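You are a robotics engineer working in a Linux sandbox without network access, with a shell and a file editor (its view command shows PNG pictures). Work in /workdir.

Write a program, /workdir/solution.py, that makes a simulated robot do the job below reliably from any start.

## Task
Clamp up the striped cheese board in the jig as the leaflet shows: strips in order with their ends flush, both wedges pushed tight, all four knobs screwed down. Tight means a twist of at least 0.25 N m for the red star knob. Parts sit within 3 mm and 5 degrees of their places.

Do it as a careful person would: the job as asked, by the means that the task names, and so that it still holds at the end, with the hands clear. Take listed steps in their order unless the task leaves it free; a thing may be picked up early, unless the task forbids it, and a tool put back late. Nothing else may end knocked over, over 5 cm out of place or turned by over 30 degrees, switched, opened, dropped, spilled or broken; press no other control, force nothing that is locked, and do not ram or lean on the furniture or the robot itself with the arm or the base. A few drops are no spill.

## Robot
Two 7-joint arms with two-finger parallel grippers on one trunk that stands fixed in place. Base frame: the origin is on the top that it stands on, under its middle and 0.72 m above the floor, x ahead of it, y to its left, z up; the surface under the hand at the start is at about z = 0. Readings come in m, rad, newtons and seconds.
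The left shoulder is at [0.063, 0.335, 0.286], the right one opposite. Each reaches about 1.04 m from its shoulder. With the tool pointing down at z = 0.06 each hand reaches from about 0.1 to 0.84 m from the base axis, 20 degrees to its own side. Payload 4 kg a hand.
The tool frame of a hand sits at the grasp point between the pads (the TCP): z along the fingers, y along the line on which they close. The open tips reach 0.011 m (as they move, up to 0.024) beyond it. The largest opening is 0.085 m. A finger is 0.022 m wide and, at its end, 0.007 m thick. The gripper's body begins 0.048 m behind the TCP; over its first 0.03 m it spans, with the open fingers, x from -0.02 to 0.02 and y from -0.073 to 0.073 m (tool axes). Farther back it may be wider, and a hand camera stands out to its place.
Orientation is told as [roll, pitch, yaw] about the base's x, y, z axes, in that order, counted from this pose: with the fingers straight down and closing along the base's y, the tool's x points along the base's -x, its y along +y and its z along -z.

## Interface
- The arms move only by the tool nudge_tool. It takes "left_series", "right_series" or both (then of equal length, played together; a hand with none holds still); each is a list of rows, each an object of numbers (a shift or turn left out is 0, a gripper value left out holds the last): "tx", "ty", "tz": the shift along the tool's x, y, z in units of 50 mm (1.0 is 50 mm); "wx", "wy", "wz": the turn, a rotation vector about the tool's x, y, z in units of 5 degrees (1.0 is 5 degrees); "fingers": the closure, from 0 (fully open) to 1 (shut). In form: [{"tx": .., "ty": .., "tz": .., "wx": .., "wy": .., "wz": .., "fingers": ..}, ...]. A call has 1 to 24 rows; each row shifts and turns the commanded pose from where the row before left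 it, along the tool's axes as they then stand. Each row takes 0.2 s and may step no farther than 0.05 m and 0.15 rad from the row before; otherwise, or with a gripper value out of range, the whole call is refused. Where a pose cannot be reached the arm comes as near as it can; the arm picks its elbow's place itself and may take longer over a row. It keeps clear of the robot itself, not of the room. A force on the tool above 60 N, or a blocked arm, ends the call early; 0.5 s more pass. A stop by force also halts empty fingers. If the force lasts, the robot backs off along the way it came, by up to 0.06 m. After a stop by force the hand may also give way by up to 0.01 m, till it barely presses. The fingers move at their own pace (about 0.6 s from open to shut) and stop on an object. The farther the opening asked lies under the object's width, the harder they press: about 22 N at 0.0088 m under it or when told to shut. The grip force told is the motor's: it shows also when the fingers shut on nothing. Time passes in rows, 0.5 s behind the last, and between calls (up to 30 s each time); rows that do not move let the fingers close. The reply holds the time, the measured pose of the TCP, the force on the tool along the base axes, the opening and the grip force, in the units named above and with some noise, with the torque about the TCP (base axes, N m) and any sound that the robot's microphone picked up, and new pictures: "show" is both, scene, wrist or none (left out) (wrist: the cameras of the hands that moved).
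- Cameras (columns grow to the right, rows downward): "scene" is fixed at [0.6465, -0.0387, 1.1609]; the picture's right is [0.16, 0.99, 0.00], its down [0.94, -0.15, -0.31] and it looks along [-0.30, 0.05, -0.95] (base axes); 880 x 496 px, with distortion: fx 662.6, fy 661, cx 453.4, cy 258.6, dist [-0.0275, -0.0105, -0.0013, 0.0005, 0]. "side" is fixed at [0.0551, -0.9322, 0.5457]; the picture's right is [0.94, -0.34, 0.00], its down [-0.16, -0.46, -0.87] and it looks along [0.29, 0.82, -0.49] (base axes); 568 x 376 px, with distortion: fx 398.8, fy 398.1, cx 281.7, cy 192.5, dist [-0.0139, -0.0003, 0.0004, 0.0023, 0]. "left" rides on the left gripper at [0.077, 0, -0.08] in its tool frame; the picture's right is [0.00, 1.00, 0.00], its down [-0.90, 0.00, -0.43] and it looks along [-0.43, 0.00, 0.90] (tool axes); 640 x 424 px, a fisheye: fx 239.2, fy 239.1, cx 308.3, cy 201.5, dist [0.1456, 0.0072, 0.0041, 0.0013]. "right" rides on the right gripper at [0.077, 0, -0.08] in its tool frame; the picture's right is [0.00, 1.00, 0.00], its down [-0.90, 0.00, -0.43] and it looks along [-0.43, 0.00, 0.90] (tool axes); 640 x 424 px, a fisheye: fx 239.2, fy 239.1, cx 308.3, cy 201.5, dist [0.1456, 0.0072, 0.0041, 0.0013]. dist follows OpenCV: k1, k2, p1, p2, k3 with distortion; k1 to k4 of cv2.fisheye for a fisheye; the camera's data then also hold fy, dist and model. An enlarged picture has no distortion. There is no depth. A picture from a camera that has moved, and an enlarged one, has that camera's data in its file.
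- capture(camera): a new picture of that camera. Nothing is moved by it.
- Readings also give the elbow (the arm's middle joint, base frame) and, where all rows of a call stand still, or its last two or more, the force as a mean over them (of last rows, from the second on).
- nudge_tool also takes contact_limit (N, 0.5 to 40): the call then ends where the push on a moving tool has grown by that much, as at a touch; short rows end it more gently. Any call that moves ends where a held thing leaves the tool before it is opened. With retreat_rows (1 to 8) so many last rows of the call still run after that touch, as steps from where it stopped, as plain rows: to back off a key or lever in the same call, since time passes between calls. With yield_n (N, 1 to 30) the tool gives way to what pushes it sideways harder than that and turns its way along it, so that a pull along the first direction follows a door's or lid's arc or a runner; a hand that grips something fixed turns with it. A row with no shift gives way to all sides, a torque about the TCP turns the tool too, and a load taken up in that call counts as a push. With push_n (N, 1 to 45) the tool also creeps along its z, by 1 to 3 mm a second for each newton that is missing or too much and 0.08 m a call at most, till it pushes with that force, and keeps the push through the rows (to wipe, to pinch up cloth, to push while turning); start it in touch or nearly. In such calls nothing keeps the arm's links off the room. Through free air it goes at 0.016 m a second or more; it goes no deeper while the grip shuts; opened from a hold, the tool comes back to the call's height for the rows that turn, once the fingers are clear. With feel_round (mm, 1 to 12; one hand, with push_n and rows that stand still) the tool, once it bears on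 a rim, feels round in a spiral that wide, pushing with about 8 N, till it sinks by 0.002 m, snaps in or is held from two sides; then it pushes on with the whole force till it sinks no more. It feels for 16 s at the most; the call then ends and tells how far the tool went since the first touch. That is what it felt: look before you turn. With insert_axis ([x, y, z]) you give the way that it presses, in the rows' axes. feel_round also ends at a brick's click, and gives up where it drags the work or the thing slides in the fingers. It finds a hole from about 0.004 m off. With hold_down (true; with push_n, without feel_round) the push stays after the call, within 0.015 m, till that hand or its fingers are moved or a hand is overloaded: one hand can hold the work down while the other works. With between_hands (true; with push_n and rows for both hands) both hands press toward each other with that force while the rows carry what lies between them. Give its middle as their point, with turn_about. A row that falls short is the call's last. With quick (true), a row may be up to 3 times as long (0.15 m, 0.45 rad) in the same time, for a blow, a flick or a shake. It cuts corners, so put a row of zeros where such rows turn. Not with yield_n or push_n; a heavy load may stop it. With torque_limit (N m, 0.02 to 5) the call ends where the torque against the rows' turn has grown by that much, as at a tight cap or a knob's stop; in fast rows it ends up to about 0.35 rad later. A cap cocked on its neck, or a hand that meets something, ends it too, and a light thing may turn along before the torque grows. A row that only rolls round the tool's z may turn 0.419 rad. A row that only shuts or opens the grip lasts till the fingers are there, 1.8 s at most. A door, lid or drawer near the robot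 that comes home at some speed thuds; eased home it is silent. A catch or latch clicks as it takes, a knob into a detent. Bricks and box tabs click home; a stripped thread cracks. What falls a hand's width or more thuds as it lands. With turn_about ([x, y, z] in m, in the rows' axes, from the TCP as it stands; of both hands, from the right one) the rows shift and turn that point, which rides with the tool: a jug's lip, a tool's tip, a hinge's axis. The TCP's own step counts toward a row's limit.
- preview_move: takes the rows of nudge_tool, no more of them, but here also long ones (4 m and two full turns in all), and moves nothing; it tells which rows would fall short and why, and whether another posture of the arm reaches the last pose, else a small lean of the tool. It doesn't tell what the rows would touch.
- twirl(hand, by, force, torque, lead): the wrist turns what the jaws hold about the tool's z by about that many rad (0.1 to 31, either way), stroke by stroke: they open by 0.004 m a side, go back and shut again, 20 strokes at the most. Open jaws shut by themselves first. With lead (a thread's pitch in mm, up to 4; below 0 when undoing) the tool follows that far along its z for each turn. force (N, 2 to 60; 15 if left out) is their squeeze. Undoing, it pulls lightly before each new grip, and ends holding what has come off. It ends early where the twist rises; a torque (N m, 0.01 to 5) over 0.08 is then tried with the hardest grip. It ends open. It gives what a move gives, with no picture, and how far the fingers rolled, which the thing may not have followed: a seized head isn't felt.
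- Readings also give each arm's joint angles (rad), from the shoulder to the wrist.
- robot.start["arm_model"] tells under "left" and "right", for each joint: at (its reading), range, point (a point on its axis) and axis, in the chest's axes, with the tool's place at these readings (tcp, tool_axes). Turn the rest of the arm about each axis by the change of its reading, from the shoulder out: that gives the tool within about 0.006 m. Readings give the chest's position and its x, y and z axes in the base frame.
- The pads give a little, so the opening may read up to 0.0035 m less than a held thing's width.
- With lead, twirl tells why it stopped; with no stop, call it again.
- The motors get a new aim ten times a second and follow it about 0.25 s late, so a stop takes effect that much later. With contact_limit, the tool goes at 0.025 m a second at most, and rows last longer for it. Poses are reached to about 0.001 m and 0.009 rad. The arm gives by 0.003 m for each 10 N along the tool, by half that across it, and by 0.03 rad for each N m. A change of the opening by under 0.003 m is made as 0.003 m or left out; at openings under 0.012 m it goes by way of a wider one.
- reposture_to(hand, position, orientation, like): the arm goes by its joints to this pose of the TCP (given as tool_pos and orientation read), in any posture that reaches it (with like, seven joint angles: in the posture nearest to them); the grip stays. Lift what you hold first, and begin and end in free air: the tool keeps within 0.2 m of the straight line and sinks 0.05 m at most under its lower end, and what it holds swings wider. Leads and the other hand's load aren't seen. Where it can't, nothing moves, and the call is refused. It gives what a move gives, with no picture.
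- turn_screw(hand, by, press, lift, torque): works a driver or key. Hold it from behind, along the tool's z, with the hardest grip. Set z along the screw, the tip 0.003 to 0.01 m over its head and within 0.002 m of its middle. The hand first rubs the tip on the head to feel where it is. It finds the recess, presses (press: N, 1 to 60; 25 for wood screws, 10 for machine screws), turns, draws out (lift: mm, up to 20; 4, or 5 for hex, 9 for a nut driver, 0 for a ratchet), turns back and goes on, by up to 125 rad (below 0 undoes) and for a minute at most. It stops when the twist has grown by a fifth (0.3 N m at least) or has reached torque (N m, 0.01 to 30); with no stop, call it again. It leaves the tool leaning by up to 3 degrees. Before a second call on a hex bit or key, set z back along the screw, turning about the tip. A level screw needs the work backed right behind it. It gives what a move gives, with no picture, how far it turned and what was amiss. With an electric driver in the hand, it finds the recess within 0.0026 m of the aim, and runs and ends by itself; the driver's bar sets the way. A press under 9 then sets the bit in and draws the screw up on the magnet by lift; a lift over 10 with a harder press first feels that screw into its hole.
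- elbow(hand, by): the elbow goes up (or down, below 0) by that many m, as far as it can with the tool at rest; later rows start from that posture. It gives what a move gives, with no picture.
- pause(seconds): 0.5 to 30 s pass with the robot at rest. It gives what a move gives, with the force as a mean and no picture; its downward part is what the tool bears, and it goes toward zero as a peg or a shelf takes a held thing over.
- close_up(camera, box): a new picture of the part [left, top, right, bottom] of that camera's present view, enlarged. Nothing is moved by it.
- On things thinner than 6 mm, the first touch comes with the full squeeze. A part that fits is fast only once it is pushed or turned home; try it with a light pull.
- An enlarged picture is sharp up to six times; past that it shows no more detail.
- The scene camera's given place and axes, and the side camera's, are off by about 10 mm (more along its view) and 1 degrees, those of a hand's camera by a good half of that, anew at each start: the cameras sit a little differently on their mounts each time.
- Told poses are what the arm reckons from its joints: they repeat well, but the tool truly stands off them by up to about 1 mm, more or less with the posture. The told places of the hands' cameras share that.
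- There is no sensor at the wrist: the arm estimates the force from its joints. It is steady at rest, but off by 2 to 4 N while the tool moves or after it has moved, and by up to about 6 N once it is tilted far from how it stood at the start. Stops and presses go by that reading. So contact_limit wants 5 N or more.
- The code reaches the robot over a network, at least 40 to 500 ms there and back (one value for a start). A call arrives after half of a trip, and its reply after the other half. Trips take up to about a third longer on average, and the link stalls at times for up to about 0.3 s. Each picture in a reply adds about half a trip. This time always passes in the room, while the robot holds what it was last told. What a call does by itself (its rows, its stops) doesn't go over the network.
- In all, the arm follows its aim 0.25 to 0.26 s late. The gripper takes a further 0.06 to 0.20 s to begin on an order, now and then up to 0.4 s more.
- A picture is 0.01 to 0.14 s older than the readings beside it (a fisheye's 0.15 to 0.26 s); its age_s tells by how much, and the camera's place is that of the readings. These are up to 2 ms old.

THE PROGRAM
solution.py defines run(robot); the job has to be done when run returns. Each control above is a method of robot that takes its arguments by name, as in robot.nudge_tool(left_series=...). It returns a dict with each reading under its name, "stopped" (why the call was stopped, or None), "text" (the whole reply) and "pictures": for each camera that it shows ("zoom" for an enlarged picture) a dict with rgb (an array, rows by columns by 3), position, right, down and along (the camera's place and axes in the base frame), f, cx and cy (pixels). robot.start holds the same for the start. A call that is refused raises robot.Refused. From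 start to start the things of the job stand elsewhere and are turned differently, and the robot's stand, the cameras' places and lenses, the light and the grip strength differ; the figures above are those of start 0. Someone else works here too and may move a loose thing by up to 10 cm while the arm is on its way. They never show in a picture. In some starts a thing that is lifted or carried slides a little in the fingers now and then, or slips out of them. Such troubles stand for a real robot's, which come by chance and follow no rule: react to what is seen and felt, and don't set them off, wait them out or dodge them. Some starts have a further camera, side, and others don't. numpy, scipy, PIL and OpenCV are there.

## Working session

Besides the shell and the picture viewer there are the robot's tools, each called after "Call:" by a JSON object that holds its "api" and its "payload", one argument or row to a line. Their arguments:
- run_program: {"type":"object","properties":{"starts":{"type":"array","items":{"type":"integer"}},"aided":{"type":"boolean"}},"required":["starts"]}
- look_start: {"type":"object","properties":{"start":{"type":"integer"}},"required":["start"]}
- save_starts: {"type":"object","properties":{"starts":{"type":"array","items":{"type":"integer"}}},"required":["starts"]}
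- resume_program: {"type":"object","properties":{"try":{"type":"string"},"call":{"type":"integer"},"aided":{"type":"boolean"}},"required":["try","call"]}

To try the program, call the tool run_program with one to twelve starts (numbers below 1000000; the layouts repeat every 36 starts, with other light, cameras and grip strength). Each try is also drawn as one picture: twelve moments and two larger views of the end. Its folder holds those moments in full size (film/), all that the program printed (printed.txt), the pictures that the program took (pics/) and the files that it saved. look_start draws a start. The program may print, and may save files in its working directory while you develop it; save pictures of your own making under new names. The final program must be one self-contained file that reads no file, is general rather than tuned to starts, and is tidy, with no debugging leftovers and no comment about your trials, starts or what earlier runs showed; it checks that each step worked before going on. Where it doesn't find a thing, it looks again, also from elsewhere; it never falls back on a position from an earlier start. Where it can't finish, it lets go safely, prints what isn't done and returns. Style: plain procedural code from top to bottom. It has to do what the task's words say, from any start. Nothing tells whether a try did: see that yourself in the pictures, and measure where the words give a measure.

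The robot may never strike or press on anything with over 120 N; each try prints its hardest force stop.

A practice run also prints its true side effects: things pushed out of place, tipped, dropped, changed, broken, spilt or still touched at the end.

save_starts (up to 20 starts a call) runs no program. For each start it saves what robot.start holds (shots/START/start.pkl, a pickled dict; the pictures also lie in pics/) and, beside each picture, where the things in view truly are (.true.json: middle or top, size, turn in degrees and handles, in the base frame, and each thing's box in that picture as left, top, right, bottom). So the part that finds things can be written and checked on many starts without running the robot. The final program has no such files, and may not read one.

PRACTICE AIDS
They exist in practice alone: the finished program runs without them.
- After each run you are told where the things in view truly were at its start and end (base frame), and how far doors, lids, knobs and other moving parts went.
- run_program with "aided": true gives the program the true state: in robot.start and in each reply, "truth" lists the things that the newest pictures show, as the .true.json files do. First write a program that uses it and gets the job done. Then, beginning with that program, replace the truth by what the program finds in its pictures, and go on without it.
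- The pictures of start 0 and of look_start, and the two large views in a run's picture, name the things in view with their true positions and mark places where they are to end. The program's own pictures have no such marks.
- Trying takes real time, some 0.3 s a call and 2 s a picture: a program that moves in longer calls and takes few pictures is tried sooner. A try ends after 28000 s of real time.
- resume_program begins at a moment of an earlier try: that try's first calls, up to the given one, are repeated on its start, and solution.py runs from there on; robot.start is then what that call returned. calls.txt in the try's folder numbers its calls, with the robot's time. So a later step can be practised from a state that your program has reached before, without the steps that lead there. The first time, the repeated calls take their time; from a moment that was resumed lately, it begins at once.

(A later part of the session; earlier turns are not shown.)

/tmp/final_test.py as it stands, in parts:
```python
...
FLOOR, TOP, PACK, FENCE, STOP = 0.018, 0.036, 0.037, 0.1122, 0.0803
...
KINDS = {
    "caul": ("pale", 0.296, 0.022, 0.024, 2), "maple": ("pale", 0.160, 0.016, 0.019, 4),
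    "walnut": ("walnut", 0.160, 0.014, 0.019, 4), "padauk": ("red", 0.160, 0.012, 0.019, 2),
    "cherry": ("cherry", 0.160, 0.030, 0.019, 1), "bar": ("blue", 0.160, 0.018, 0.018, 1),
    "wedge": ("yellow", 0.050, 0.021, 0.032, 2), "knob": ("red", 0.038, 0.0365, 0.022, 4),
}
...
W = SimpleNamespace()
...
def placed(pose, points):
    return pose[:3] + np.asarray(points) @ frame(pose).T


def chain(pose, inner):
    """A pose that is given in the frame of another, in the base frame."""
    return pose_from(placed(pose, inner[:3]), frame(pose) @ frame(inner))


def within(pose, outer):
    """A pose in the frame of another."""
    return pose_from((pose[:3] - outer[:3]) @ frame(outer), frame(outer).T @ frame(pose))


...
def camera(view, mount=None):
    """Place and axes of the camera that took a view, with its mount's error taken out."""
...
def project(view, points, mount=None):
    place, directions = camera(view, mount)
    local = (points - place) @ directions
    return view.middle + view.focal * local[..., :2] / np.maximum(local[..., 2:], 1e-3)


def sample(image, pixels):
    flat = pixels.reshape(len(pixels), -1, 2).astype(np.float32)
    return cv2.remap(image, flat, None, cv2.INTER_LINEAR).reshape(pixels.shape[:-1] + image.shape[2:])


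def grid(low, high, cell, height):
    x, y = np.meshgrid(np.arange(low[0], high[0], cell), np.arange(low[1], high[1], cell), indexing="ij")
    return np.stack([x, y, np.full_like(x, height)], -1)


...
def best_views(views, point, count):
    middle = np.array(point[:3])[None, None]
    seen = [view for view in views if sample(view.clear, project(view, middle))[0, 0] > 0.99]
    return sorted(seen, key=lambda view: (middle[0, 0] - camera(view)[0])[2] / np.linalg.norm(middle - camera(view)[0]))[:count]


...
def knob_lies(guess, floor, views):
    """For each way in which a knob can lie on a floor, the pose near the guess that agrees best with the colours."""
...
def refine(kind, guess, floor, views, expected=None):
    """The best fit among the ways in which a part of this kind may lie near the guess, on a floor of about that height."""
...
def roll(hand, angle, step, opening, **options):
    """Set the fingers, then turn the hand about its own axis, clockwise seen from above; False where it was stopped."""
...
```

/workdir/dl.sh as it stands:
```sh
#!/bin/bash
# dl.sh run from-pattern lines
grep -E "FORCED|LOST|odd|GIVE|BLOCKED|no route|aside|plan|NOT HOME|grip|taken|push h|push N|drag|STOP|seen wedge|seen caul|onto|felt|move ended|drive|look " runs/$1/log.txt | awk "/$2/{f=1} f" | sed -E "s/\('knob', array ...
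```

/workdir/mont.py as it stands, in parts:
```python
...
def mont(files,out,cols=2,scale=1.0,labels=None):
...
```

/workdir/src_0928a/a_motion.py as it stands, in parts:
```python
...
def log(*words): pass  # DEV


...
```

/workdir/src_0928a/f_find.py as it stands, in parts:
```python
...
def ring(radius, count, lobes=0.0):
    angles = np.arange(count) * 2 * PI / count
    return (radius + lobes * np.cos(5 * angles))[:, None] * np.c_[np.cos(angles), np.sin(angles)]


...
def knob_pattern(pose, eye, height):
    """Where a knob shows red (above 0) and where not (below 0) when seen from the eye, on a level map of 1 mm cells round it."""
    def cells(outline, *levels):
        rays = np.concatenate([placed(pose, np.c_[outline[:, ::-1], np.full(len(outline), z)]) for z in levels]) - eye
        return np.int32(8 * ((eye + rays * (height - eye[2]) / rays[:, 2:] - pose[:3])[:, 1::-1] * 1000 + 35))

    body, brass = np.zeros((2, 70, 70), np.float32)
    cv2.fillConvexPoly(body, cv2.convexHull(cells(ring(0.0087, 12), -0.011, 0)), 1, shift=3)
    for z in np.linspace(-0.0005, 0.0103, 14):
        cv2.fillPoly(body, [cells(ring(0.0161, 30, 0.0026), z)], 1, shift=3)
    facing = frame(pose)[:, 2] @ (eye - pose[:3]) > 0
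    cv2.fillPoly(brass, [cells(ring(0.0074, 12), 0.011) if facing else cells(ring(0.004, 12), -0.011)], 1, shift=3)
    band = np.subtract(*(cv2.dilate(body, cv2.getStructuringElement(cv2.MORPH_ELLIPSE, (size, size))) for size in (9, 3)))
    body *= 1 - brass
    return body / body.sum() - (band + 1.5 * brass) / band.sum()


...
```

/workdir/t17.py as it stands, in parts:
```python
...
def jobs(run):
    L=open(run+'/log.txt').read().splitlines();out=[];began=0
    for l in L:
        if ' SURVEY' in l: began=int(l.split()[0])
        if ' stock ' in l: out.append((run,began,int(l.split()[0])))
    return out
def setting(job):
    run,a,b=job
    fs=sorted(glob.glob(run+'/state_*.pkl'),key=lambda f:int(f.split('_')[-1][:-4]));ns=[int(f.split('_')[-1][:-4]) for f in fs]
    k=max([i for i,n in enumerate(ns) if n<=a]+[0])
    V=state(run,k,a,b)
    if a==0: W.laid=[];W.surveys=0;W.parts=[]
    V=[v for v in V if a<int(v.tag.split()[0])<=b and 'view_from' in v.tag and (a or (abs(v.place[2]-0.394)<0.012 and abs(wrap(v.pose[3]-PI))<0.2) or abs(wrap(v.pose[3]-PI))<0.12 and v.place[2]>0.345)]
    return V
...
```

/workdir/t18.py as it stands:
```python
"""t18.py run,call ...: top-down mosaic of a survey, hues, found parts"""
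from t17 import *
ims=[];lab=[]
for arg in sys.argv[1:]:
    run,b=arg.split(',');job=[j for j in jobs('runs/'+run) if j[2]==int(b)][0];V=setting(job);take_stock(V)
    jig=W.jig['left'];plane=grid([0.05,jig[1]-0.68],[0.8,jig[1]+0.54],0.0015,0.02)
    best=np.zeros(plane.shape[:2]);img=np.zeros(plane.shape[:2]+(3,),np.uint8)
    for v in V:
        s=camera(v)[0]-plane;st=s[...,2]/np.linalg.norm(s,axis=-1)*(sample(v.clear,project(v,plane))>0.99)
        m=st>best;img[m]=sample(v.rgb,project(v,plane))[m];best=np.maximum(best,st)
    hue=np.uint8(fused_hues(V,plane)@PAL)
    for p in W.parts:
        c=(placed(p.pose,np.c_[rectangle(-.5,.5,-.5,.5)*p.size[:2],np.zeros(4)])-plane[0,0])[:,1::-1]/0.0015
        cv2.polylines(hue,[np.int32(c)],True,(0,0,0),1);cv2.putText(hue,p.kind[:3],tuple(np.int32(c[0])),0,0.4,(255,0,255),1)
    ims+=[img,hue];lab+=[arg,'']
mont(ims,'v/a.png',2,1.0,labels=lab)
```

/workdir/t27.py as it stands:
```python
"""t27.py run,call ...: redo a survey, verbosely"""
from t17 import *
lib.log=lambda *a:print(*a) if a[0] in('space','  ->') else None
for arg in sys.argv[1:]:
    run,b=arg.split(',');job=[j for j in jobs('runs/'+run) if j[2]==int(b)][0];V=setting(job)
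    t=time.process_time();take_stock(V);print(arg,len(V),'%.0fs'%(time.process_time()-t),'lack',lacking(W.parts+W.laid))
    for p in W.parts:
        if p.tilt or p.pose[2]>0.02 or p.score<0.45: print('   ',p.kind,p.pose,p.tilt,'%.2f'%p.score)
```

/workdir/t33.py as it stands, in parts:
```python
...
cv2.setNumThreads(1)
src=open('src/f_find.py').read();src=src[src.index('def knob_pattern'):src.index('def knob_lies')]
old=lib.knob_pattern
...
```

View /workdir/v/a.png

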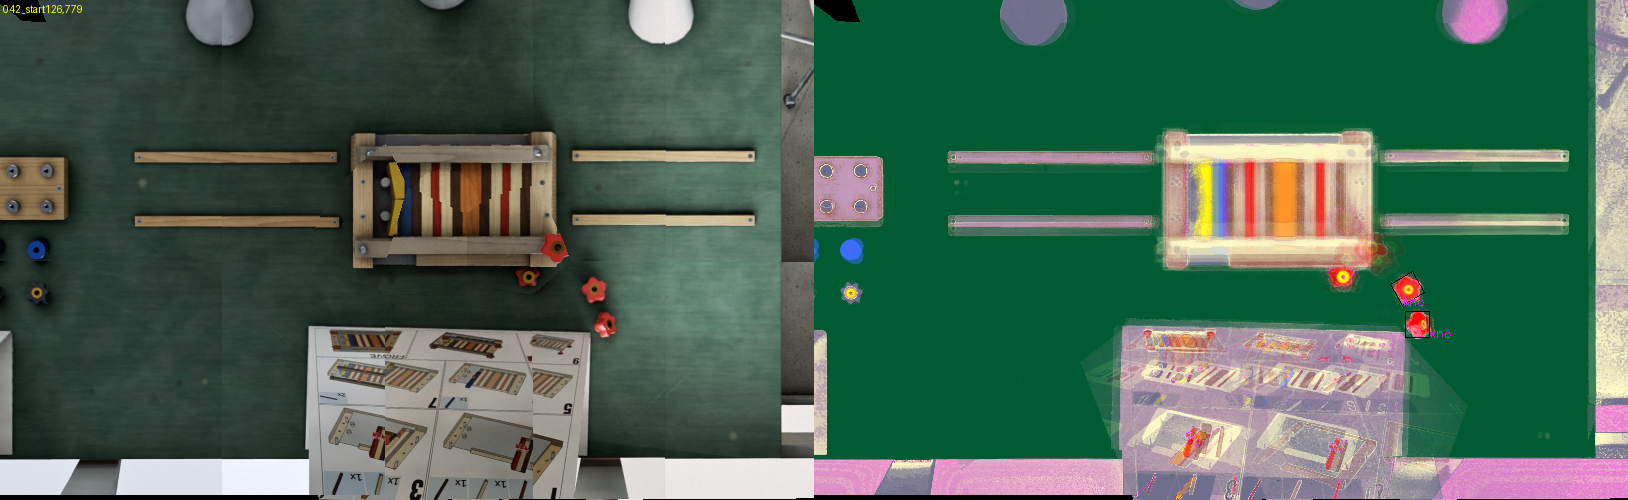

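```bash
cd /workdir; python - <<'E'
import glob,re,numpy as np
for f in sorted(glob.glob('runs/03[789]_*/log.txt')+glob.glob('runs/04[0-2]_*/log.txt')):
    last=None
    for l in open(f):
        m=re.search(r'in hand (\w+) \[(.*?)\] ([\d.]+) \[(.*?)\] ([\d.]+)',l)
        if m: last=(m.group(1),np.array(m.group(2).split(),float),float(m.group(3)),np.array(m.group(4).split(),float),float(m.group(5)),l.split()[0])
        m=re.search(r'onto \[(.*?)\]',l)
        if m and last and last[0]=='knob':
            h=float(m.group(1).split()[2])
            if h>10 or last[4]-last[2]>0.06: print(f[5:-8],last[5],'h',h,last[1][:3],last[2],last[3][[0,1,2,4]],last[4])
E
timeout 500 python t27.py 042_start126,779
```

```text
038_start48 743 h 8.9 [-4.4  0.7  2.2] 0.58 [-6.   0.7  3.9 61.4] 0.64
038_start48 813 h 7.2 [-2.1 -0.5  0.5] 0.54 [-3.600e+00  1.000e-01  2.200e+00  1.149e+02] 0.61
038_start48 1130 h 8.3 [-3.3  1.4  2. ] 0.58 [-5.1  1.4  3.8 21.4] 0.65
038_start49 824 h 8.0 [-2.2  0.   1. ] 0.5 [-3.8  0.   2.6 77.4] 0.58
038_start52 687 h 15.8 [-0.2  1.   0.9] 0.54 [-1.1  1.2  1.8 56.4] 0.58
038_start53 748 h 7.3 [-0.  -0.   0.8] 0.5 [ -1.9  -0.2   2.5 -77.3] 0.59
038_start54 710 h 14.2 [-0.5  0.9 -0.2] 0.48 [ -0.5   0.5   0.  -61.7] 0.5
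038_start55 686 h 15.0 [0.  0.1 0.1] 0.5 [ -2.2  -0.2   2.3 -93.5] 0.56
038_start56 746 h 15.4 [-1.9 -0.7  0.8] 0.52 [-3.4 -0.8  2.2 74.9] 0.58
038_start57 503 h 8.0 [-1.7 -0.1  1.1] 0.48 [-3.5 -0.   2.6 72.7] 0.58
038_start57 643 h 20.7 [-1.5  0.  -1.9] 0.51 [  1.2   0.2  -5.4 -64.4] 0.62
038_start57 749 h 9.1 [-0.3  1.1  2.1] 0.56 [-2.7  1.2  4.5 61.7] 0.66
038_start58 629 h 8.3 [-1.4 -0.5  1.3] 0.58 [-2.5 -0.5  2.5 64.7] 0.64
038_start59 771 h 8.7 [-0.1 -1.3  1.5] 0.54 [ -2.3  -1.    3.7 -73.1] 0.61
039_start60 671 h 15.4 [ 0.3 -0.6  1. ] 0.49 [-0.8 -0.3  2.2 52.2] 0.53
039_start62 772 h 19.4 [ 0.6 -1.1 -1.8] 0.49 [  2.5  -1.   -4.3 -62.8] 0.57
039_start62 941 h 7.5 [-1.  -1.1  0.5] 0.42 [-3.5 -1.1  2.7 89.2] 0.55
039_start63 811 h 17.5 [ 0.5 -0.7 -1.4] 0.63 [  0.6  -0.7  -1.6 -12.8] 0.63
039_start64 545 h 8.6 [-1.4 -0.1  1.2] 0.5 [-2.8 -0.1  2.3 79.4] 0.57
039_start64 615 h 7.8 [-1.9  0.3  1.7] 0.57 [-2.9  0.4  2.8 47.7] 0.63
039_start64 685 h 7.9 [-1.8  0.1  1. ] 0.55 [-3.1  0.2  2.  81.2] 0.64
039_start64 768 h 7.4 [-2.  -0.9  1.2] 0.52 [-3.9 -0.9  3.3 55.3] 0.6
039_start65 565 h 8.2 [-2.5 -0.9  1. ] 0.56 [-4.5 -0.9  2.7 54.2] 0.63
039_start66 710 h 8.5 [-1.3 -0.   1.3] 0.54 [-2.8  0.1  2.7 79.1] 0.61
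039_start67 739 h 15.3 [1.  1.1 0.4] 0.53 [-1.5  0.9  2.7 70. ] 0.6
039_start68 674 h 15.6 [-1.6 -0.6  1. ] 0.51 [-3.1 -0.7  2.5 80.6] 0.55
039_start69 490 h 10.6 [ 0.7  0.4 -2.5] 0.58 [ 1.   0.3 -3.1 70.7] 0.63
039_start69 631 h 18.0 [ 0.275  1.085 -2.002] 0.61 [ 0.6  1.1 -2.4 14.2] 0.61
039_start71 766 h 20.3 [ 1.  -0.6 -2.5] 0.52 [  2.9  -0.9  -5.1 -64.8] 0.64
040_start112 1678 h 21.4 [-2.2 -0.6 -1.7] 0.46 [ 1.6 -0.5 -5.9 21.9] 0.54
042_start115 862 h 8.7 [-1.6  0.4  1.8] 0.58 [-2.6  0.5  2.9 58.7] 0.64
042_start115 929 h 8.0 [-0.5  0.2  1.1] 0.55 [-2.1  0.2  2.7 63.1] 0.62
042_start115 1044 h 8.4 [-1.3  0.1  1.4] 0.52 [-3.2  0.1  3.3 75.5] 0.59
042_start118 1166 h 14.2 [-2.5  0.8 -1.4] 0.33 [  0.    0.7  -5.1 -15.4] 0.37
042_start119 1032 h 16.4 [-1.4 -0.3  1.2] 0.52 [-2.7 -0.3  2.3 67.9] 0.59
042_start121 1146 h 15.3 [ 0.  -0.1  0.4] 0.55 [ -0.4  -0.5   0.8 -58.5] 0.57
042_start122 976 h 8.8 [-1.1 -0.9  0.7] 0.42 [-2.3 -0.9  1.5 65.5] 0.57
042_start122 1014 h 7.0 [ 0.4 -0.8  0.3] 0.46 [-0.9 -0.2  1.5 64.6] 0.55
042_start123 1457 h 7.6 [ 0.5 -0.1  0.8] 0.56 [ -1.3  -0.3   2.7 -65.4] 0.64
042_start126 865 h 20.8 [-0.2  0.2 -2.9] 0.47 [  3.7  -0.3  -7.8 -50.1] 0.57
042_start126 885 h 19.7 [ 0.3 -0.2 -3.3] 0.56 [ 2.3 -0.1 -5.6  9.4] 0.65
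042_start142 1024 h 20.6 [ 0.3  0.5 -3. ] 0.56 [ 2.2  1.  -5.7 52.5] 0.61
042_start142 1044 h 20.9 [ 0.3 -0.  -2.8] 0.58 [ 2.1  0.2 -5.3 38.3] 0.67
042_start142 1064 h 15.6 [-2.7  0.2  1.8] 0.61 [-4.3  0.1  3.5 68.4] 0.67
042_start142 1084 h 15.5 [-0.2  0.   1.8] 0.58 [-1.4  0.   3.1 50.7] 0.61
042_start142 1216 h 8.3 [-2.6  0.9  1.9] 0.6 [-4.3  0.7  3.7 68.6] 0.69
space knob [ 0.118  0.109  0.016  1.569 -0.     0.   ] 0.13
space knob [ 0.116  0.115  0.013  1.013 -0.018  0.   ] -0.19
  -> [ 0.116  0.107  0.011  2.313 -0.022  0.008] 0 0.24
042_start126,779 14 37s lack ['knob']
    knob [ 0.537  0.245  0.013 -3.142  0.     0.   ] 0.9 0.55
```

```bash
cd /workdir; cat t17.py | head -40; cat > t35.py <<'E'
from t17 import *
lib.log=lambda *a:None
job=[j for j in jobs('runs/042_start126') if j[2]==779][0];V=setting(job)
g=chain(W.jig['left'],np.r_[0.118,0.109,0.011,0,0,0])
B=best_views(V,g,6)
for v in B: print(v.tag,(camera(v)[0]-g[:3]))
for k in (1,2,3,4,5):
    L=knob_lies(g,0,B[:k]);p=refine('knob',g,0,B[:k]);print(k,[round(float(x.score),2) for x in L.values()],within(p.pose,W.jig['left']),p.tilt,p.score)
ims=[]
for v in B:
    c=project(v,g[None,:3])[0].astype(int);im=np.pad(v.rgb,((80,80),(80,80),(0,0)));ims.append(im[c[1]+20:c[1]+140,c[0]+20:c[0]+140])
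mont(ims,'v/a.png',6,2.5)
E
python t35.py
```

```text
"""t17.py glob [every]: redo the surveys of runs offline"""
from lib import *
import lib;lib.log=lambda *a:None
def jobs(run):
    L=open(run+'/log.txt').read().splitlines();out=[];began=0
    for l in L:
        if ' SURVEY' in l: began=int(l.split()[0])
        if ' stock ' in l: out.append((run,began,int(l.split()[0])))
    return out
def setting(job):
    run,a,b=job
    fs=sorted(glob.glob(run+'/state_*.pkl'),key=lambda f:int(f.split('_')[-1][:-4]));ns=[int(f.split('_')[-1][:-4]) for f in fs]
    k=max([i for i,n in enumerate(ns) if n<=a]+[0])
    V=state(run,k,a,b)
    if a==0: W.laid=[];W.surveys=0;W.parts=[]
    V=[v for v in V if a<int(v.tag.split()[0])<=b and 'view_from' in v.tag and (a or (abs(v.place[2]-0.394)<0.012 and abs(wrap(v.pose[3]-PI))<0.2) or abs(wrap(v.pose[3]-PI))<0.12 and v.place[2]>0.345)]
    return V
def one(job):
    run,a,b=job;V=setting(job)
    t=time.process_time();take_stock(V)
    lack={k:KINDS[k][4]-sum(p.kind==k for p in W.parts+W.laid) for k in KINDS}
    o=[x for x in compare(W.parts,tparts(layout(run)))[0] if not x.startswith('k0') or 'TILT' in x]
    print(run[5:],b,len(V),'%.0fs'%(time.process_time()-t),'lack',{k:n for k,n in lack.items() if n},o,'min %.2f'%min([p.score for p in W.parts]+[9]),flush=True)
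if __name__=='__main__':
    from multiprocessing import Pool
    cv2.setNumThreads(1)
    J=[];most=int(sys.argv[2]) if len(sys.argv)>2 else 4
    for r in sorted(glob.glob('runs/'+sys.argv[1])):
        if os.path.exists(r+'/d.pkl') and glob.glob(r+'/state_*'): J+=jobs(r)[:most]
    Pool(2).map(one,J,1)
764 view_from_above [-0.073 -0.043  0.32 ]
750 view_from_above [ 0.116 -0.091  0.39 ]
752 view_from_above [0.115 0.109 0.39 ]
748 view_from_above [-0.164 -0.09   0.39 ]
766 view_from_above [-0.071 -0.138  0.321]
754 view_from_above [-0.164  0.109  0.39 ]
1 [0.63, 0.44, 0.48, 0.5] [ 0.112  0.109  0.021  0.657 -0.01   0.025] 0 0.4477144
2 [0.49, 0.39, 0.42, 0.45] [ 0.116  0.107  0.01   1.18  -0.    -0.002] 0 0.28436974
3 [0.43, 0.34, 0.35, 0.43] [ 0.116  0.107  0.01   1.2   -0.009 -0.009] 0 0.2291692
4 [0.42, 0.31, 0.34, 0.42] [ 0.116  0.107  0.012  1.225 -0.028 -0.018] 0 0.22801879
5 [0.43, 0.33, 0.35, 0.44] [ 0.116  0.107  0.012  1.17  -0.011 -0.026] 0 0.23923683
```

View /workdir/v/a.png

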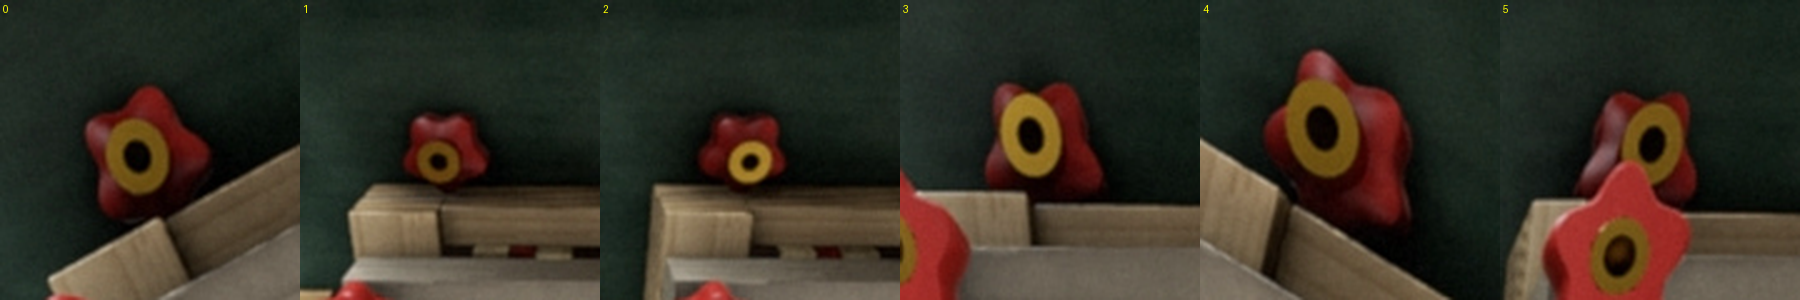

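```bash
cd /workdir; cat > t36.py <<'E'
from t17 import *
import re
lib.log=lambda *a:None
src=open('src/f_find.py').read()
old=re.search(r'def knob_pattern.*?(?=\n\n\n)',src,re.S).group(0)
cases=[('runs/042_start126',779,[0.118,0.109,0.011])]
seen=set()
for f in sorted(glob.glob('runs/04[0-2]_*/log.txt')):
    for l in open(f):
        if ' odd ' in l:
            for m in re.finditer(r"\('knob', array\(\[(.*?)\]\), ([\d.]+), ([\d.]+)\)",l):
                p=np.array(m.group(1).split(','),float);key=(f,round(p[0],2),round(p[1],2))
                if float(m.group(2))>0 and key not in seen and p[2]<0.02: seen.add(key);cases.append((f[:-8],int(l.split()[0]),p[:3]))
print(len(cases))
for run,c,p in cases[:16]:
    job=[j for j in jobs(run) if j[2]==c][0];V=setting(job)
    g=chain(W.jig['left'],np.r_[p,0,0,0]);B=best_views(V,g,4);o=[]
    for r in ('0.004','0.0085'):
        exec(old.replace('ring(0.004, 12)','ring(%s, 12)'%r),vars(lib))
        o.append([round(float(x.score),2) for x in lib.knob_lies(g,0,B).values()])
    print(run[5:],c,*o)
E
timeout 560 python t36.py
```

```text
17
042_start126 779 [0.42, 0.31, 0.34, 0.42] [0.42, 0.31, 0.35, 0.57]
040_start112 1186 [0.32, 0.77, 0.58, 0.43] [0.32, 0.77, 0.56, 0.04]
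040_start112 1234 [0.25, 0.72, 0.49, 0.35] [0.25, 0.72, 0.5, 0.01]
040_start112 1302 [0.06, 0.37, 0.76, 0.3] [0.06, 0.37, 0.75, 0.08]
040_start112 1761 [0.01, 0.42, 0.8, 0.42] [0.01, 0.42, 0.76, -0.07]
040_start114 745 [0.63, 0.45, 0.49, 0.7] [0.63, 0.45, 0.5, 0.54]
042_start115 919 [0.17, 0.42, 0.32, 0.28] [0.17, 0.42, 0.33, 0.06]
042_start115 983 [-0.03, 0.47, 0.89, 0.26] [-0.03, 0.47, 0.91, -0.04]
042_start118 681 [0.48, 0.35, 0.34, 0.63] [0.48, 0.35, 0.34, 0.81]
042_start118 805 [0.42, 0.29, 0.32, 0.56] [0.42, 0.29, 0.33, 0.74]
042_start118 856 [0.02, 0.39, 0.84, 0.33] [0.02, 0.39, 0.86, 0.03]
042_start119 912 [0.3, 0.86, 0.62, 0.44] [0.3, 0.86, 0.63, 0.0]
042_start121 1136 [0.06, 0.4, 0.71, 0.34] [0.06, 0.4, 0.68, 0.13]
042_start121 1288 [0.04, 0.37, 0.63, 0.43] [0.04, 0.37, 0.63, -0.05]
042_start123 1415 [0.05, 0.43, 0.82, 0.39] [0.05, 0.43, 0.77, 0.06]
042_start126 712 [0.19, 0.78, 0.62, 0.42] [0.19, 0.78, 0.57, 0.02]
```

```bash
cd /workdir; ./dl.sh 042_start125 "FORCED maple" 200 | grep -v "drag None" | tail -32; grep -B8 -A6 "60 N\|force on the tool" runs/042_start119/log.txt | cut -c1-200 | head -40
```

```text
249 435s grip cherry 30.0 for 30.0 36.4 [-0.403 -0.147 -0.412 -0.946 2. 3. ]
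268 461s plan right walnut [ 0.346 -0.282 0.015 0.102 0. -0.006] hold [ 0. 0. 0.023 3.142 -0. 0. ] 0.03 cost 2.82 True
271 466s look walnut [ -0. -0.1 1.4 1.1 -22.6 2.8] 0 0.71
274 470s grip walnut 14.1 for 14.0 36.6 [ 0.094 -0.196 -0.729 1.457 -0. 2. ]
293 496s plan right maple [ 0.171 -0.401 0.009 3.075 0. 0.006] hold [-0.026 0. 0.025 0. -0.45 0. ] 0.032 cost 5.72 True
296 502s look maple [ 0.3 -0.4 2. 5.5 21.7 -2.3] 0 0.76
299 507s grip maple 16.0 for 16.0 36.9 [ 0.024 -0.306 0.266 -3.158 -0. 0. ]
318 535s plan left padauk [ 0.271 -0.356 0.015 3.028 0.07 0.001] hold [ 0.015 0. 0.023 0. -0. 0. ] 0.028 cost 4.47 True
323 548s look padauk [ 3.2 -0.2 3. 4.4 39. -3.5] 0 0.77
326 552s grip padauk 12.2 for 12.0 36.5 [-0.157 0.107 -0.382 -2.749 3. 0. ]
345 579s plan right maple [ 0.717 -0.389 0.074 1.536 0.073 0.002] hold [-0.015 0.002 0.023 0. -0. -0.1 ] 0.032 cost 6.05 True
350 592s look maple [ 6.5 -1.5 -2.3 22.4 16.9 0.4] 0 0.00
388 649s odd [('walnut', ([ 0.058, 0.471, 0.007, 0.102, -0. , 0.014]), 1.6, 0.61), ('maple', ([ 0.373, -0.521, 0.065, 1.533, 0.077, 0.018]), 0, 0.47)] LACK []
388 649s plan right maple [ 0.723 -0.5 0.065 1.534 0.077 0.018] hold [ 0. 0.004 0.022 0. -0. -0.2 ] 0.032 cost 5.68 False
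391 682s look maple [ 6. -0. 2.3 15.6 5.9 -17.1] 1.5707963267948966 0.09
429 738s odd [('walnut', ([ 0.058, 0.471, 0.007, 0.099, -0. , 0.032]), 1.6, 0.59), ('maple', ([ 0.368, -0.416, 0.086, 1.537, 0.084, 0.002]), 0, 0.28)] LACK []
429 738s plan right maple [ 0.719 -0.395 0.086 1.538 0.084 0.002] hold [ 0. 0.004 0.022 0. -0. -0.2 ] 0.032 cost 5.66 False
432 772s look maple [ 1.2 0.9 -0. 17.8 6.3 -1.7] 0 0.00
470 825s odd [('walnut', ([ 0.058, 0.472, 0.007, 0.102, -0. , 0.016]), 1.6, 0.65), ('maple', ([ 0.365, -0.403, 0.08 , 1.57 , 0.002, -0.001]), 0, 0.45)] LACK []
470 825s plan right maple [ 0.715 -0.382 0.08 1.571 0.002 -0.001] hold [ 0. 0.002 0.023 0. -0. -0.1 ] 0.032 cost 5.68 True
473 859s look maple [ 8.3 -0.4 0.1 -2. 11.2 4.4] 0 0.00
511 917s odd [('walnut', ([ 0.058, 0.471, 0.007, 0.1 , -0. , 0.011]), 1.6, 0.62), ('maple', ([ 0.364, -0.522, 0.08 , 1.532, 0.079, 0.002]), 0, 0.47)] LACK []
511 917s plan right maple [ 0.715 -0.502 0.08 1.533 0.079 0.002] hold [ 0. 0.002 0.023 0. -0. -0.1 ] 0.032 cost 5.69 True
514 951s look maple [ 2. 1. 1.4 22.9 -0. 0.6] 1.5707963267948966 0.00
552 1008s odd [('walnut', ([ 0.058, 0.471, 0.007, 0.098, -0. , 0.027]), 1.6, 0.61)] LACK ['maple']
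590 1090s odd [('walnut', ([ 0.058, 0.472, 0.007, 0.107, -0. , 0.017]), 1.6, 0.66), ('maple', ([-0.061, 0.254, 0.015, 1.571, -0. , 0.033]), 0, 0.35)] LACK []
590 1090s plan right maple [0.288 0.274 0.015 1.572 0. 0.033] hold [ 0. 0. 0.023 3.142 -0. 0. ] 0.032 cost 3.17 True
593 1125s look maple [ -7.4 -5.8 -7.1 -3.7 51.9 -30.3] 0 0.34
596 1130s grip maple 0.0 for 16.0 29.6 [-0.408 -0.052 -0.421 0.728 0. -0. ]
636 1193s odd [('walnut', ([ 0.058, 0.471, 0.007, 0.101, -0. , 0.003]), 1.6, 0.62), ('maple', ([ 0.371, -0.306, 0.07 , 1.528, 0.083, -0.003]), 0, 0.45)] LACK []
636 1193s plan right maple [ 0.721 -0.286 0.07 1.529 0.083 -0.003] hold [ 0. 0.004 0.022 0. -0. -0.2 ] 0.032 cost 5.66 False
639 1227s look maple [ 1.5 0.6 1.1 27.3 3.6 2.8] 0 0.08
596 1027s lies [0.53  0.397 0.011] [0.73  0.564 0.484 0.508] edges 0.56 10.7
596 1027s lies [0.533 0.258 0.011] [0.774 0.501 0.493 0.454] edges 0.57 11.1
596 1027s lies [0.477 0.275 0.011] [0.828 0.484 0.428 0.433] edges 0.58 11.1
596 1027s stock 7 of 8 min 0.48415909041245697 []
596 1027s odd [] LACK []
596 1027s plan right wedge [ 0.388 -0.14   0.016  0.098  0.     0.004] hold [-0.    -0.012  0.033 -1.571  0.6    0.   ] 0.066 cost 5.73 False
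599 1056s look wedge [ 0.656 -2.043  2.482 -4.81   2.005 -2.504] 0 0.79
599 1056s settled [-0.007 -0.001  0.    -0.042  0.     0.   ] [ 389.1 -142.4   18.5   93.2    2.     1.7]
602 1060s STOP nudge_tool stopped in row 1 (right hand): the force on the tool passed its limit at 60 N (the readings are from after the stop); the commanded pose is now the measured one []
602 1060s move ended right stopped in row 1 (right hand): the force on the tool passed its limit at 60 N (the readings are from after the stop); the commanded pose is now the measured one [ 0.39  -0.1
602 1060s grip wedge 0.0 for 50.0 8.5 [-0.17  -2.775  4.387  0.927 -0.999  6.429]
604 1063s == CHECKPOINT 13 real 1769 [ 0.03 -0.44]
604 1063s SURVEY
642 1123s lies [0.53  0.397 0.011] [0.845 0.523 0.5   0.528] edges 0.60 11.9
642 1123s lies [0.477 0.275 0.011] [0.883 0.505 0.432 0.436] edges 0.60 11.4
642 1123s lies [0.543 0.479 0.011] [0.859 0.54  0.52  0.595] edges 0.60 11.1
```

```bash
cd /workdir; grep -E "FORCED|LOST| odd " runs/042_start125/log.txt | head -4 | sed -E "s/array//g; s/  +/ /g" | cut -c1-250; python t18.py 042_start125,552;  timeout 400 python t27.py 042_start125,552
```

```text
63 114s odd [('walnut', ([ 0.058, 0.471, 0.007, 0.101, -0. , 0.028]), 1.6, 0.6)] LACK []
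153 268s FORCED maple [ 0.019 0.074 0.135 -2.959]
153 268s LOST maple [ 0.369 0.095 0.135 -2.958 0.002 -0.003]
191 321s odd [('walnut', ([ 0.057, 0.471, 0.007, 0.101, -0. , 0.022]), 1.6, 0.64), ('maple', ([ 0.367, -0.409, 0.074, 1.535, 0.073, 0.002]), 0, 0.46)] LACK []
space maple [0.374 0.379 0.081 1.561 0.037 0.   ] 0.30
space maple [ 0.372 -0.294  0.072  1.551 -0.018  0.   ] 0.25
space maple [ 0.37  -0.513  0.075  1.579 -0.052  0.   ] 0.21
space maple [-0.243  0.291  0.092  1.883  0.001  0.   ] 0.14
  -> [0.371 0.378 0.077 1.553 0.035 0.012] 0 0.19
  -> [ 0.374 -0.288  0.073  1.537  0.071 -0.002] 0 0.18
  -> [ 0.374 -0.514  0.074  1.62  -0.115 -0.037] 1.5707963267948966 0.20
  -> [-0.24   0.286  0.087  1.884 -0.01   0.002] 0 0.16
042_start125,552 14 43s lack ['maple']
    walnut [0.407 0.492 0.007 0.1   0.    0.029] 1.5707963267948966 0.61
```

View /workdir/v/a.png

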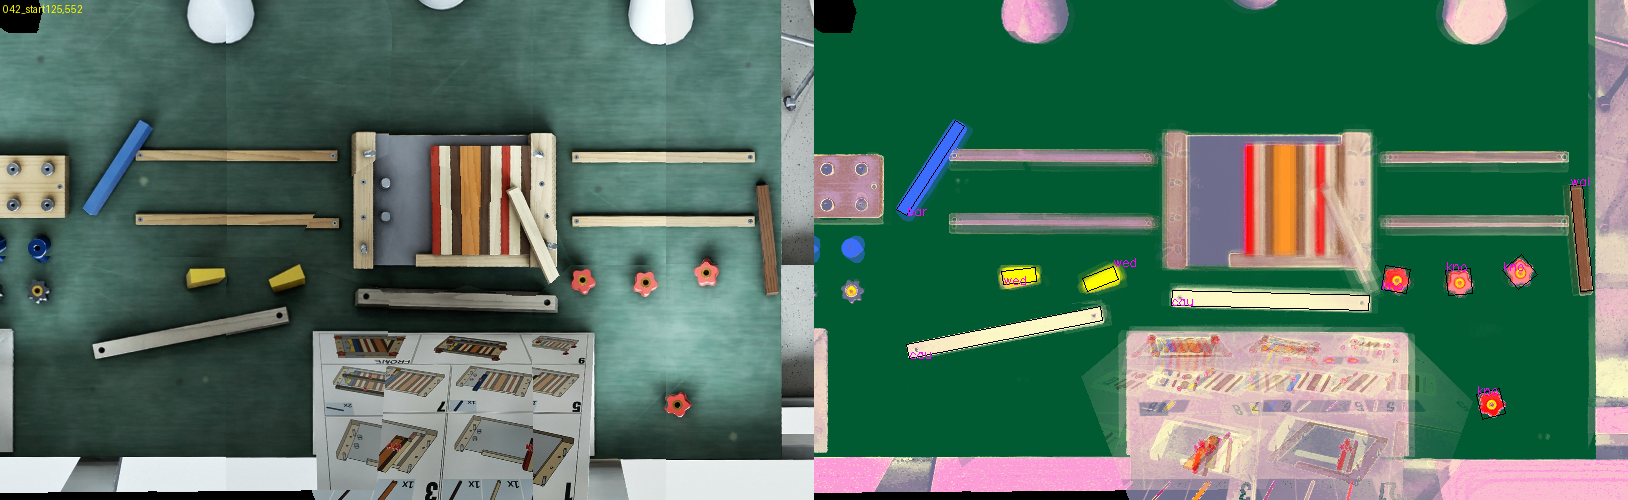

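```bash
cd /workdir; sed -n '/^def space_guesses/,/^def find_in_space/p' src/f_find.py
```

```text
def space_guesses(kind, views, known):
    """Poses, at any height and slope, at which a part of this kind would account for colour that nothing known explains."""
    jig, cell, dice = W.jig["left"], np.array([0.003, 0.003, 0.005]), np.random.default_rng(W.surveys)
    cells = np.stack([grid([0.08, jig[1] - 0.6], [0.75, jig[1] + 0.53], cell[0], z) for z in np.arange(0.002, 0.1, cell[2])], 2)
    volume, seen = np.zeros((2,) + cells.shape[:3], np.float32)
    for view in views:
        pixels = project(view, cells)
        weight = sample(view.clear, pixels) * np.clip(1.2 - np.linalg.norm(cells[:, :, :1, :2] - view.place[:2], axis=-1) / 0.3, 0, 1)
        volume, seen = volume + weight * sample(unexplained(view, kind, known), pixels / 2), seen + weight
    volume = np.pad(np.where(off_limits(cells) | off_bench(cells + [0.015, 0.015, 0]), -0.5, volume / np.maximum(seen, 0.3)), 1, constant_values=-0.5)
    inner = np.array(list(product(np.linspace(-0.47, 0.47, 12), (-0.3, 0.3), (-0.3, 0.3)))) * KINDS[kind][1:4]
    found = []
    while len(found) < 4 and volume.max() > 0.15:
        spots = cells[0, 0, 0] + (np.argwhere(volume > 0.4 * volume.max()) - 1) * cell
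        tries = np.c_[dice.choice(spots, 20000), dice.uniform(0, PI, 20000), dice.normal(0, 0.1, 20000)]
        for width in (1.0, 0.6, 0.4, 0.2, 0.1):
            frames = Rotation.from_euler("ZY", tries[:, 3:]).as_matrix()
            index = np.int32(np.clip((tries[:, None, :3] + inner @ frames.transpose(0, 2, 1) - cells[0, 0, 0]) / cell + 1.5, 0, np.array(volume.shape) - 1))
            merits = volume[tuple(index.T)].mean(0) - 0.05 * np.abs(tries[:, 4])
            best = np.argsort(-merits)[:30]
            steps = dice.normal(0, width, (3000, 5)) * [0.1 * KINDS[kind][1], 0.003, 0.005, 0.007 / KINDS[kind][1], 0.06]
            parents = dice.choice(best, 3000)
            tries = np.r_[tries[best], tries[parents] + np.c_[np.einsum("nij,nj->ni", frames[parents], steps[:, :3]), steps[:, 3:]]]
        pose, merit = np.r_[tries[0], 0], merits.max()
        log('space', kind, within(pose, jig), '%.2f' % merit)  # DEV
        if merit < 0.05:
            break
        found.append(pose)
        volume[1:-1, 1:-1, 1:-1][box_gap(pose, np.add(KINDS[kind][1:4], [0, 0, 0.02]), cells) < 0.003] = -0.2
    return found


def find_in_space(kind, views, known):
```

```bash
cd /workdir; cat > t37.py <<'E'
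from t17 import *
lib.log=lambda *a:None
def on_pack(kind, views):
    """Level poses on top of the pack at which both flanks of a long part would lie on edges in all the steep views."""
    _, length, width, height, _ = KINDS[kind]
    jig, views, found = W.jig["left"], best_views(views, W.jig["left"], 6), []
    for yaw in np.radians(np.arange(0, 180, 1.5)):
        plane = placed(np.r_[jig[:3], yaw, 0, 0], grid([-0.24, -0.18], [0.24, 0.18], 0.001, PACK + height)[::4])
        rims, seen = 0, 0
        for view in views:
            pixels = project(view, plane)
            tones, clear = sample(view.tones, pixels), sample(view.clear, pixels)
            contrast = np.linalg.norm(cv2.blur(np.gradient(tones, axis=1), (1, 5)), axis=-1)
            rims, seen = rims + clear * contrast / (contrast + 0.05), seen + clear
        rims = cv2.blur(rims / np.maximum(seen, 2), (1, int(length / 0.004)))
        half = round(width / 0.002)
        merit = np.minimum(np.roll(rims, half, 1), np.roll(rims, -half, 1)) - cv2.blur(rims, (half, 1))
        i, j = np.unravel_index(merit.argmax(), merit.shape)
        found.append((merit[i, j], np.r_[plane[i, j] - [0, 0, height / 2], yaw, 0, 0]))
    return sorted(found,key=lambda f:-f[0])
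for run,c in (('runs/042_start125',552),('runs/042_start125',191)):
    job=[j for j in jobs(run) if j[2]==c][0];V=setting(job)
    t=time.time();F=on_pack('maple',V);print(time.time()-t)
    for m,p in F[:8]:
        q=refine('maple',p,PACK,best_views(V,p,5));print('%.2f'%m,within(p,W.jig['left']),within(q.pose,W.jig['left']),q.tilt,'%.2f'%q.score)
E
python t37.py
```

```text
3.4640047550201416
0.63 [ 0.061  0.119  0.046  0.418 -0.     0.   ] [ 0.054  0.116  0.046  0.423  0.006 -0.005] 0 0.71
0.56 [ 0.063  0.12   0.046  0.444 -0.     0.   ] [ 0.054  0.116  0.046  0.423  0.006 -0.004] 0 0.71
0.46 [ 0.052  0.116  0.046  0.392 -0.     0.   ] [ 0.054  0.116  0.046  0.423  0.006 -0.004] 0 0.71
0.36 [ 0.115  0.145  0.046  0.47  -0.     0.   ] [ 0.113  0.142  0.046  0.425 -0.004 -0.009] 0 0.33
0.32 [-0.062  0.228  0.046  1.57  -0.     0.   ] [-0.062  0.23   0.046  1.576  0.022 -0.009] 0 0.20
0.32 [ 0.257  0.116  0.046  1.098 -0.     0.   ] [ 0.256  0.122  0.043  1.102 -0.025 -0.023] 1.5707963267948966 0.27
0.31 [ 0.05   0.116  0.046  0.365 -0.     0.   ] [ 0.054  0.116  0.046  0.422  0.006 -0.006] 0 0.71
0.31 [-0.061  0.238  0.046  1.544 -0.     0.   ] [-0.063  0.233  0.039  1.57  -0.001 -0.003] 0 0.19
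4.0692219734191895
0.65 [ 0.061  0.119  0.046  0.418 -0.     0.   ] [ 0.054  0.116  0.046  0.419  0.003 -0.012] 0 0.68
0.55 [ 0.063  0.12   0.046  0.444 -0.     0.   ] [ 0.054  0.116  0.046  0.419  0.003 -0.01 ] 0 0.68
0.51 [ 0.056  0.117  0.046  0.392 -0.     0.   ] [ 0.054  0.116  0.046  0.419  0.003 -0.011] 0 0.68
0.36 [ 0.115  0.145  0.046  0.47  -0.     0.   ] [ 0.114  0.143  0.046  0.422 -0.004 -0.014] 0 0.31
0.33 [ 0.091  0.132  0.046  0.365 -0.     0.   ] [ 0.093  0.133  0.046  0.422 -0.005 -0.005] 0 0.39
0.31 [ 0.174  0.175  0.046  0.496 -0.     0.   ] [ 0.173  0.173  0.045  0.478 -0.009 -0.019] 1.5707963267948966 0.14
0.28 [ 0.169  0.176  0.046  0.549 -0.     0.   ] [ 0.169  0.178  0.049  0.57  -0.036  0.003] 0 0.11
0.27 [-0.057  0.239  0.046  1.517 -0.     0.   ] [-0.061  0.243  0.044  1.567 -0.021  0.04 ] 1.5707963267948966 0.20
```

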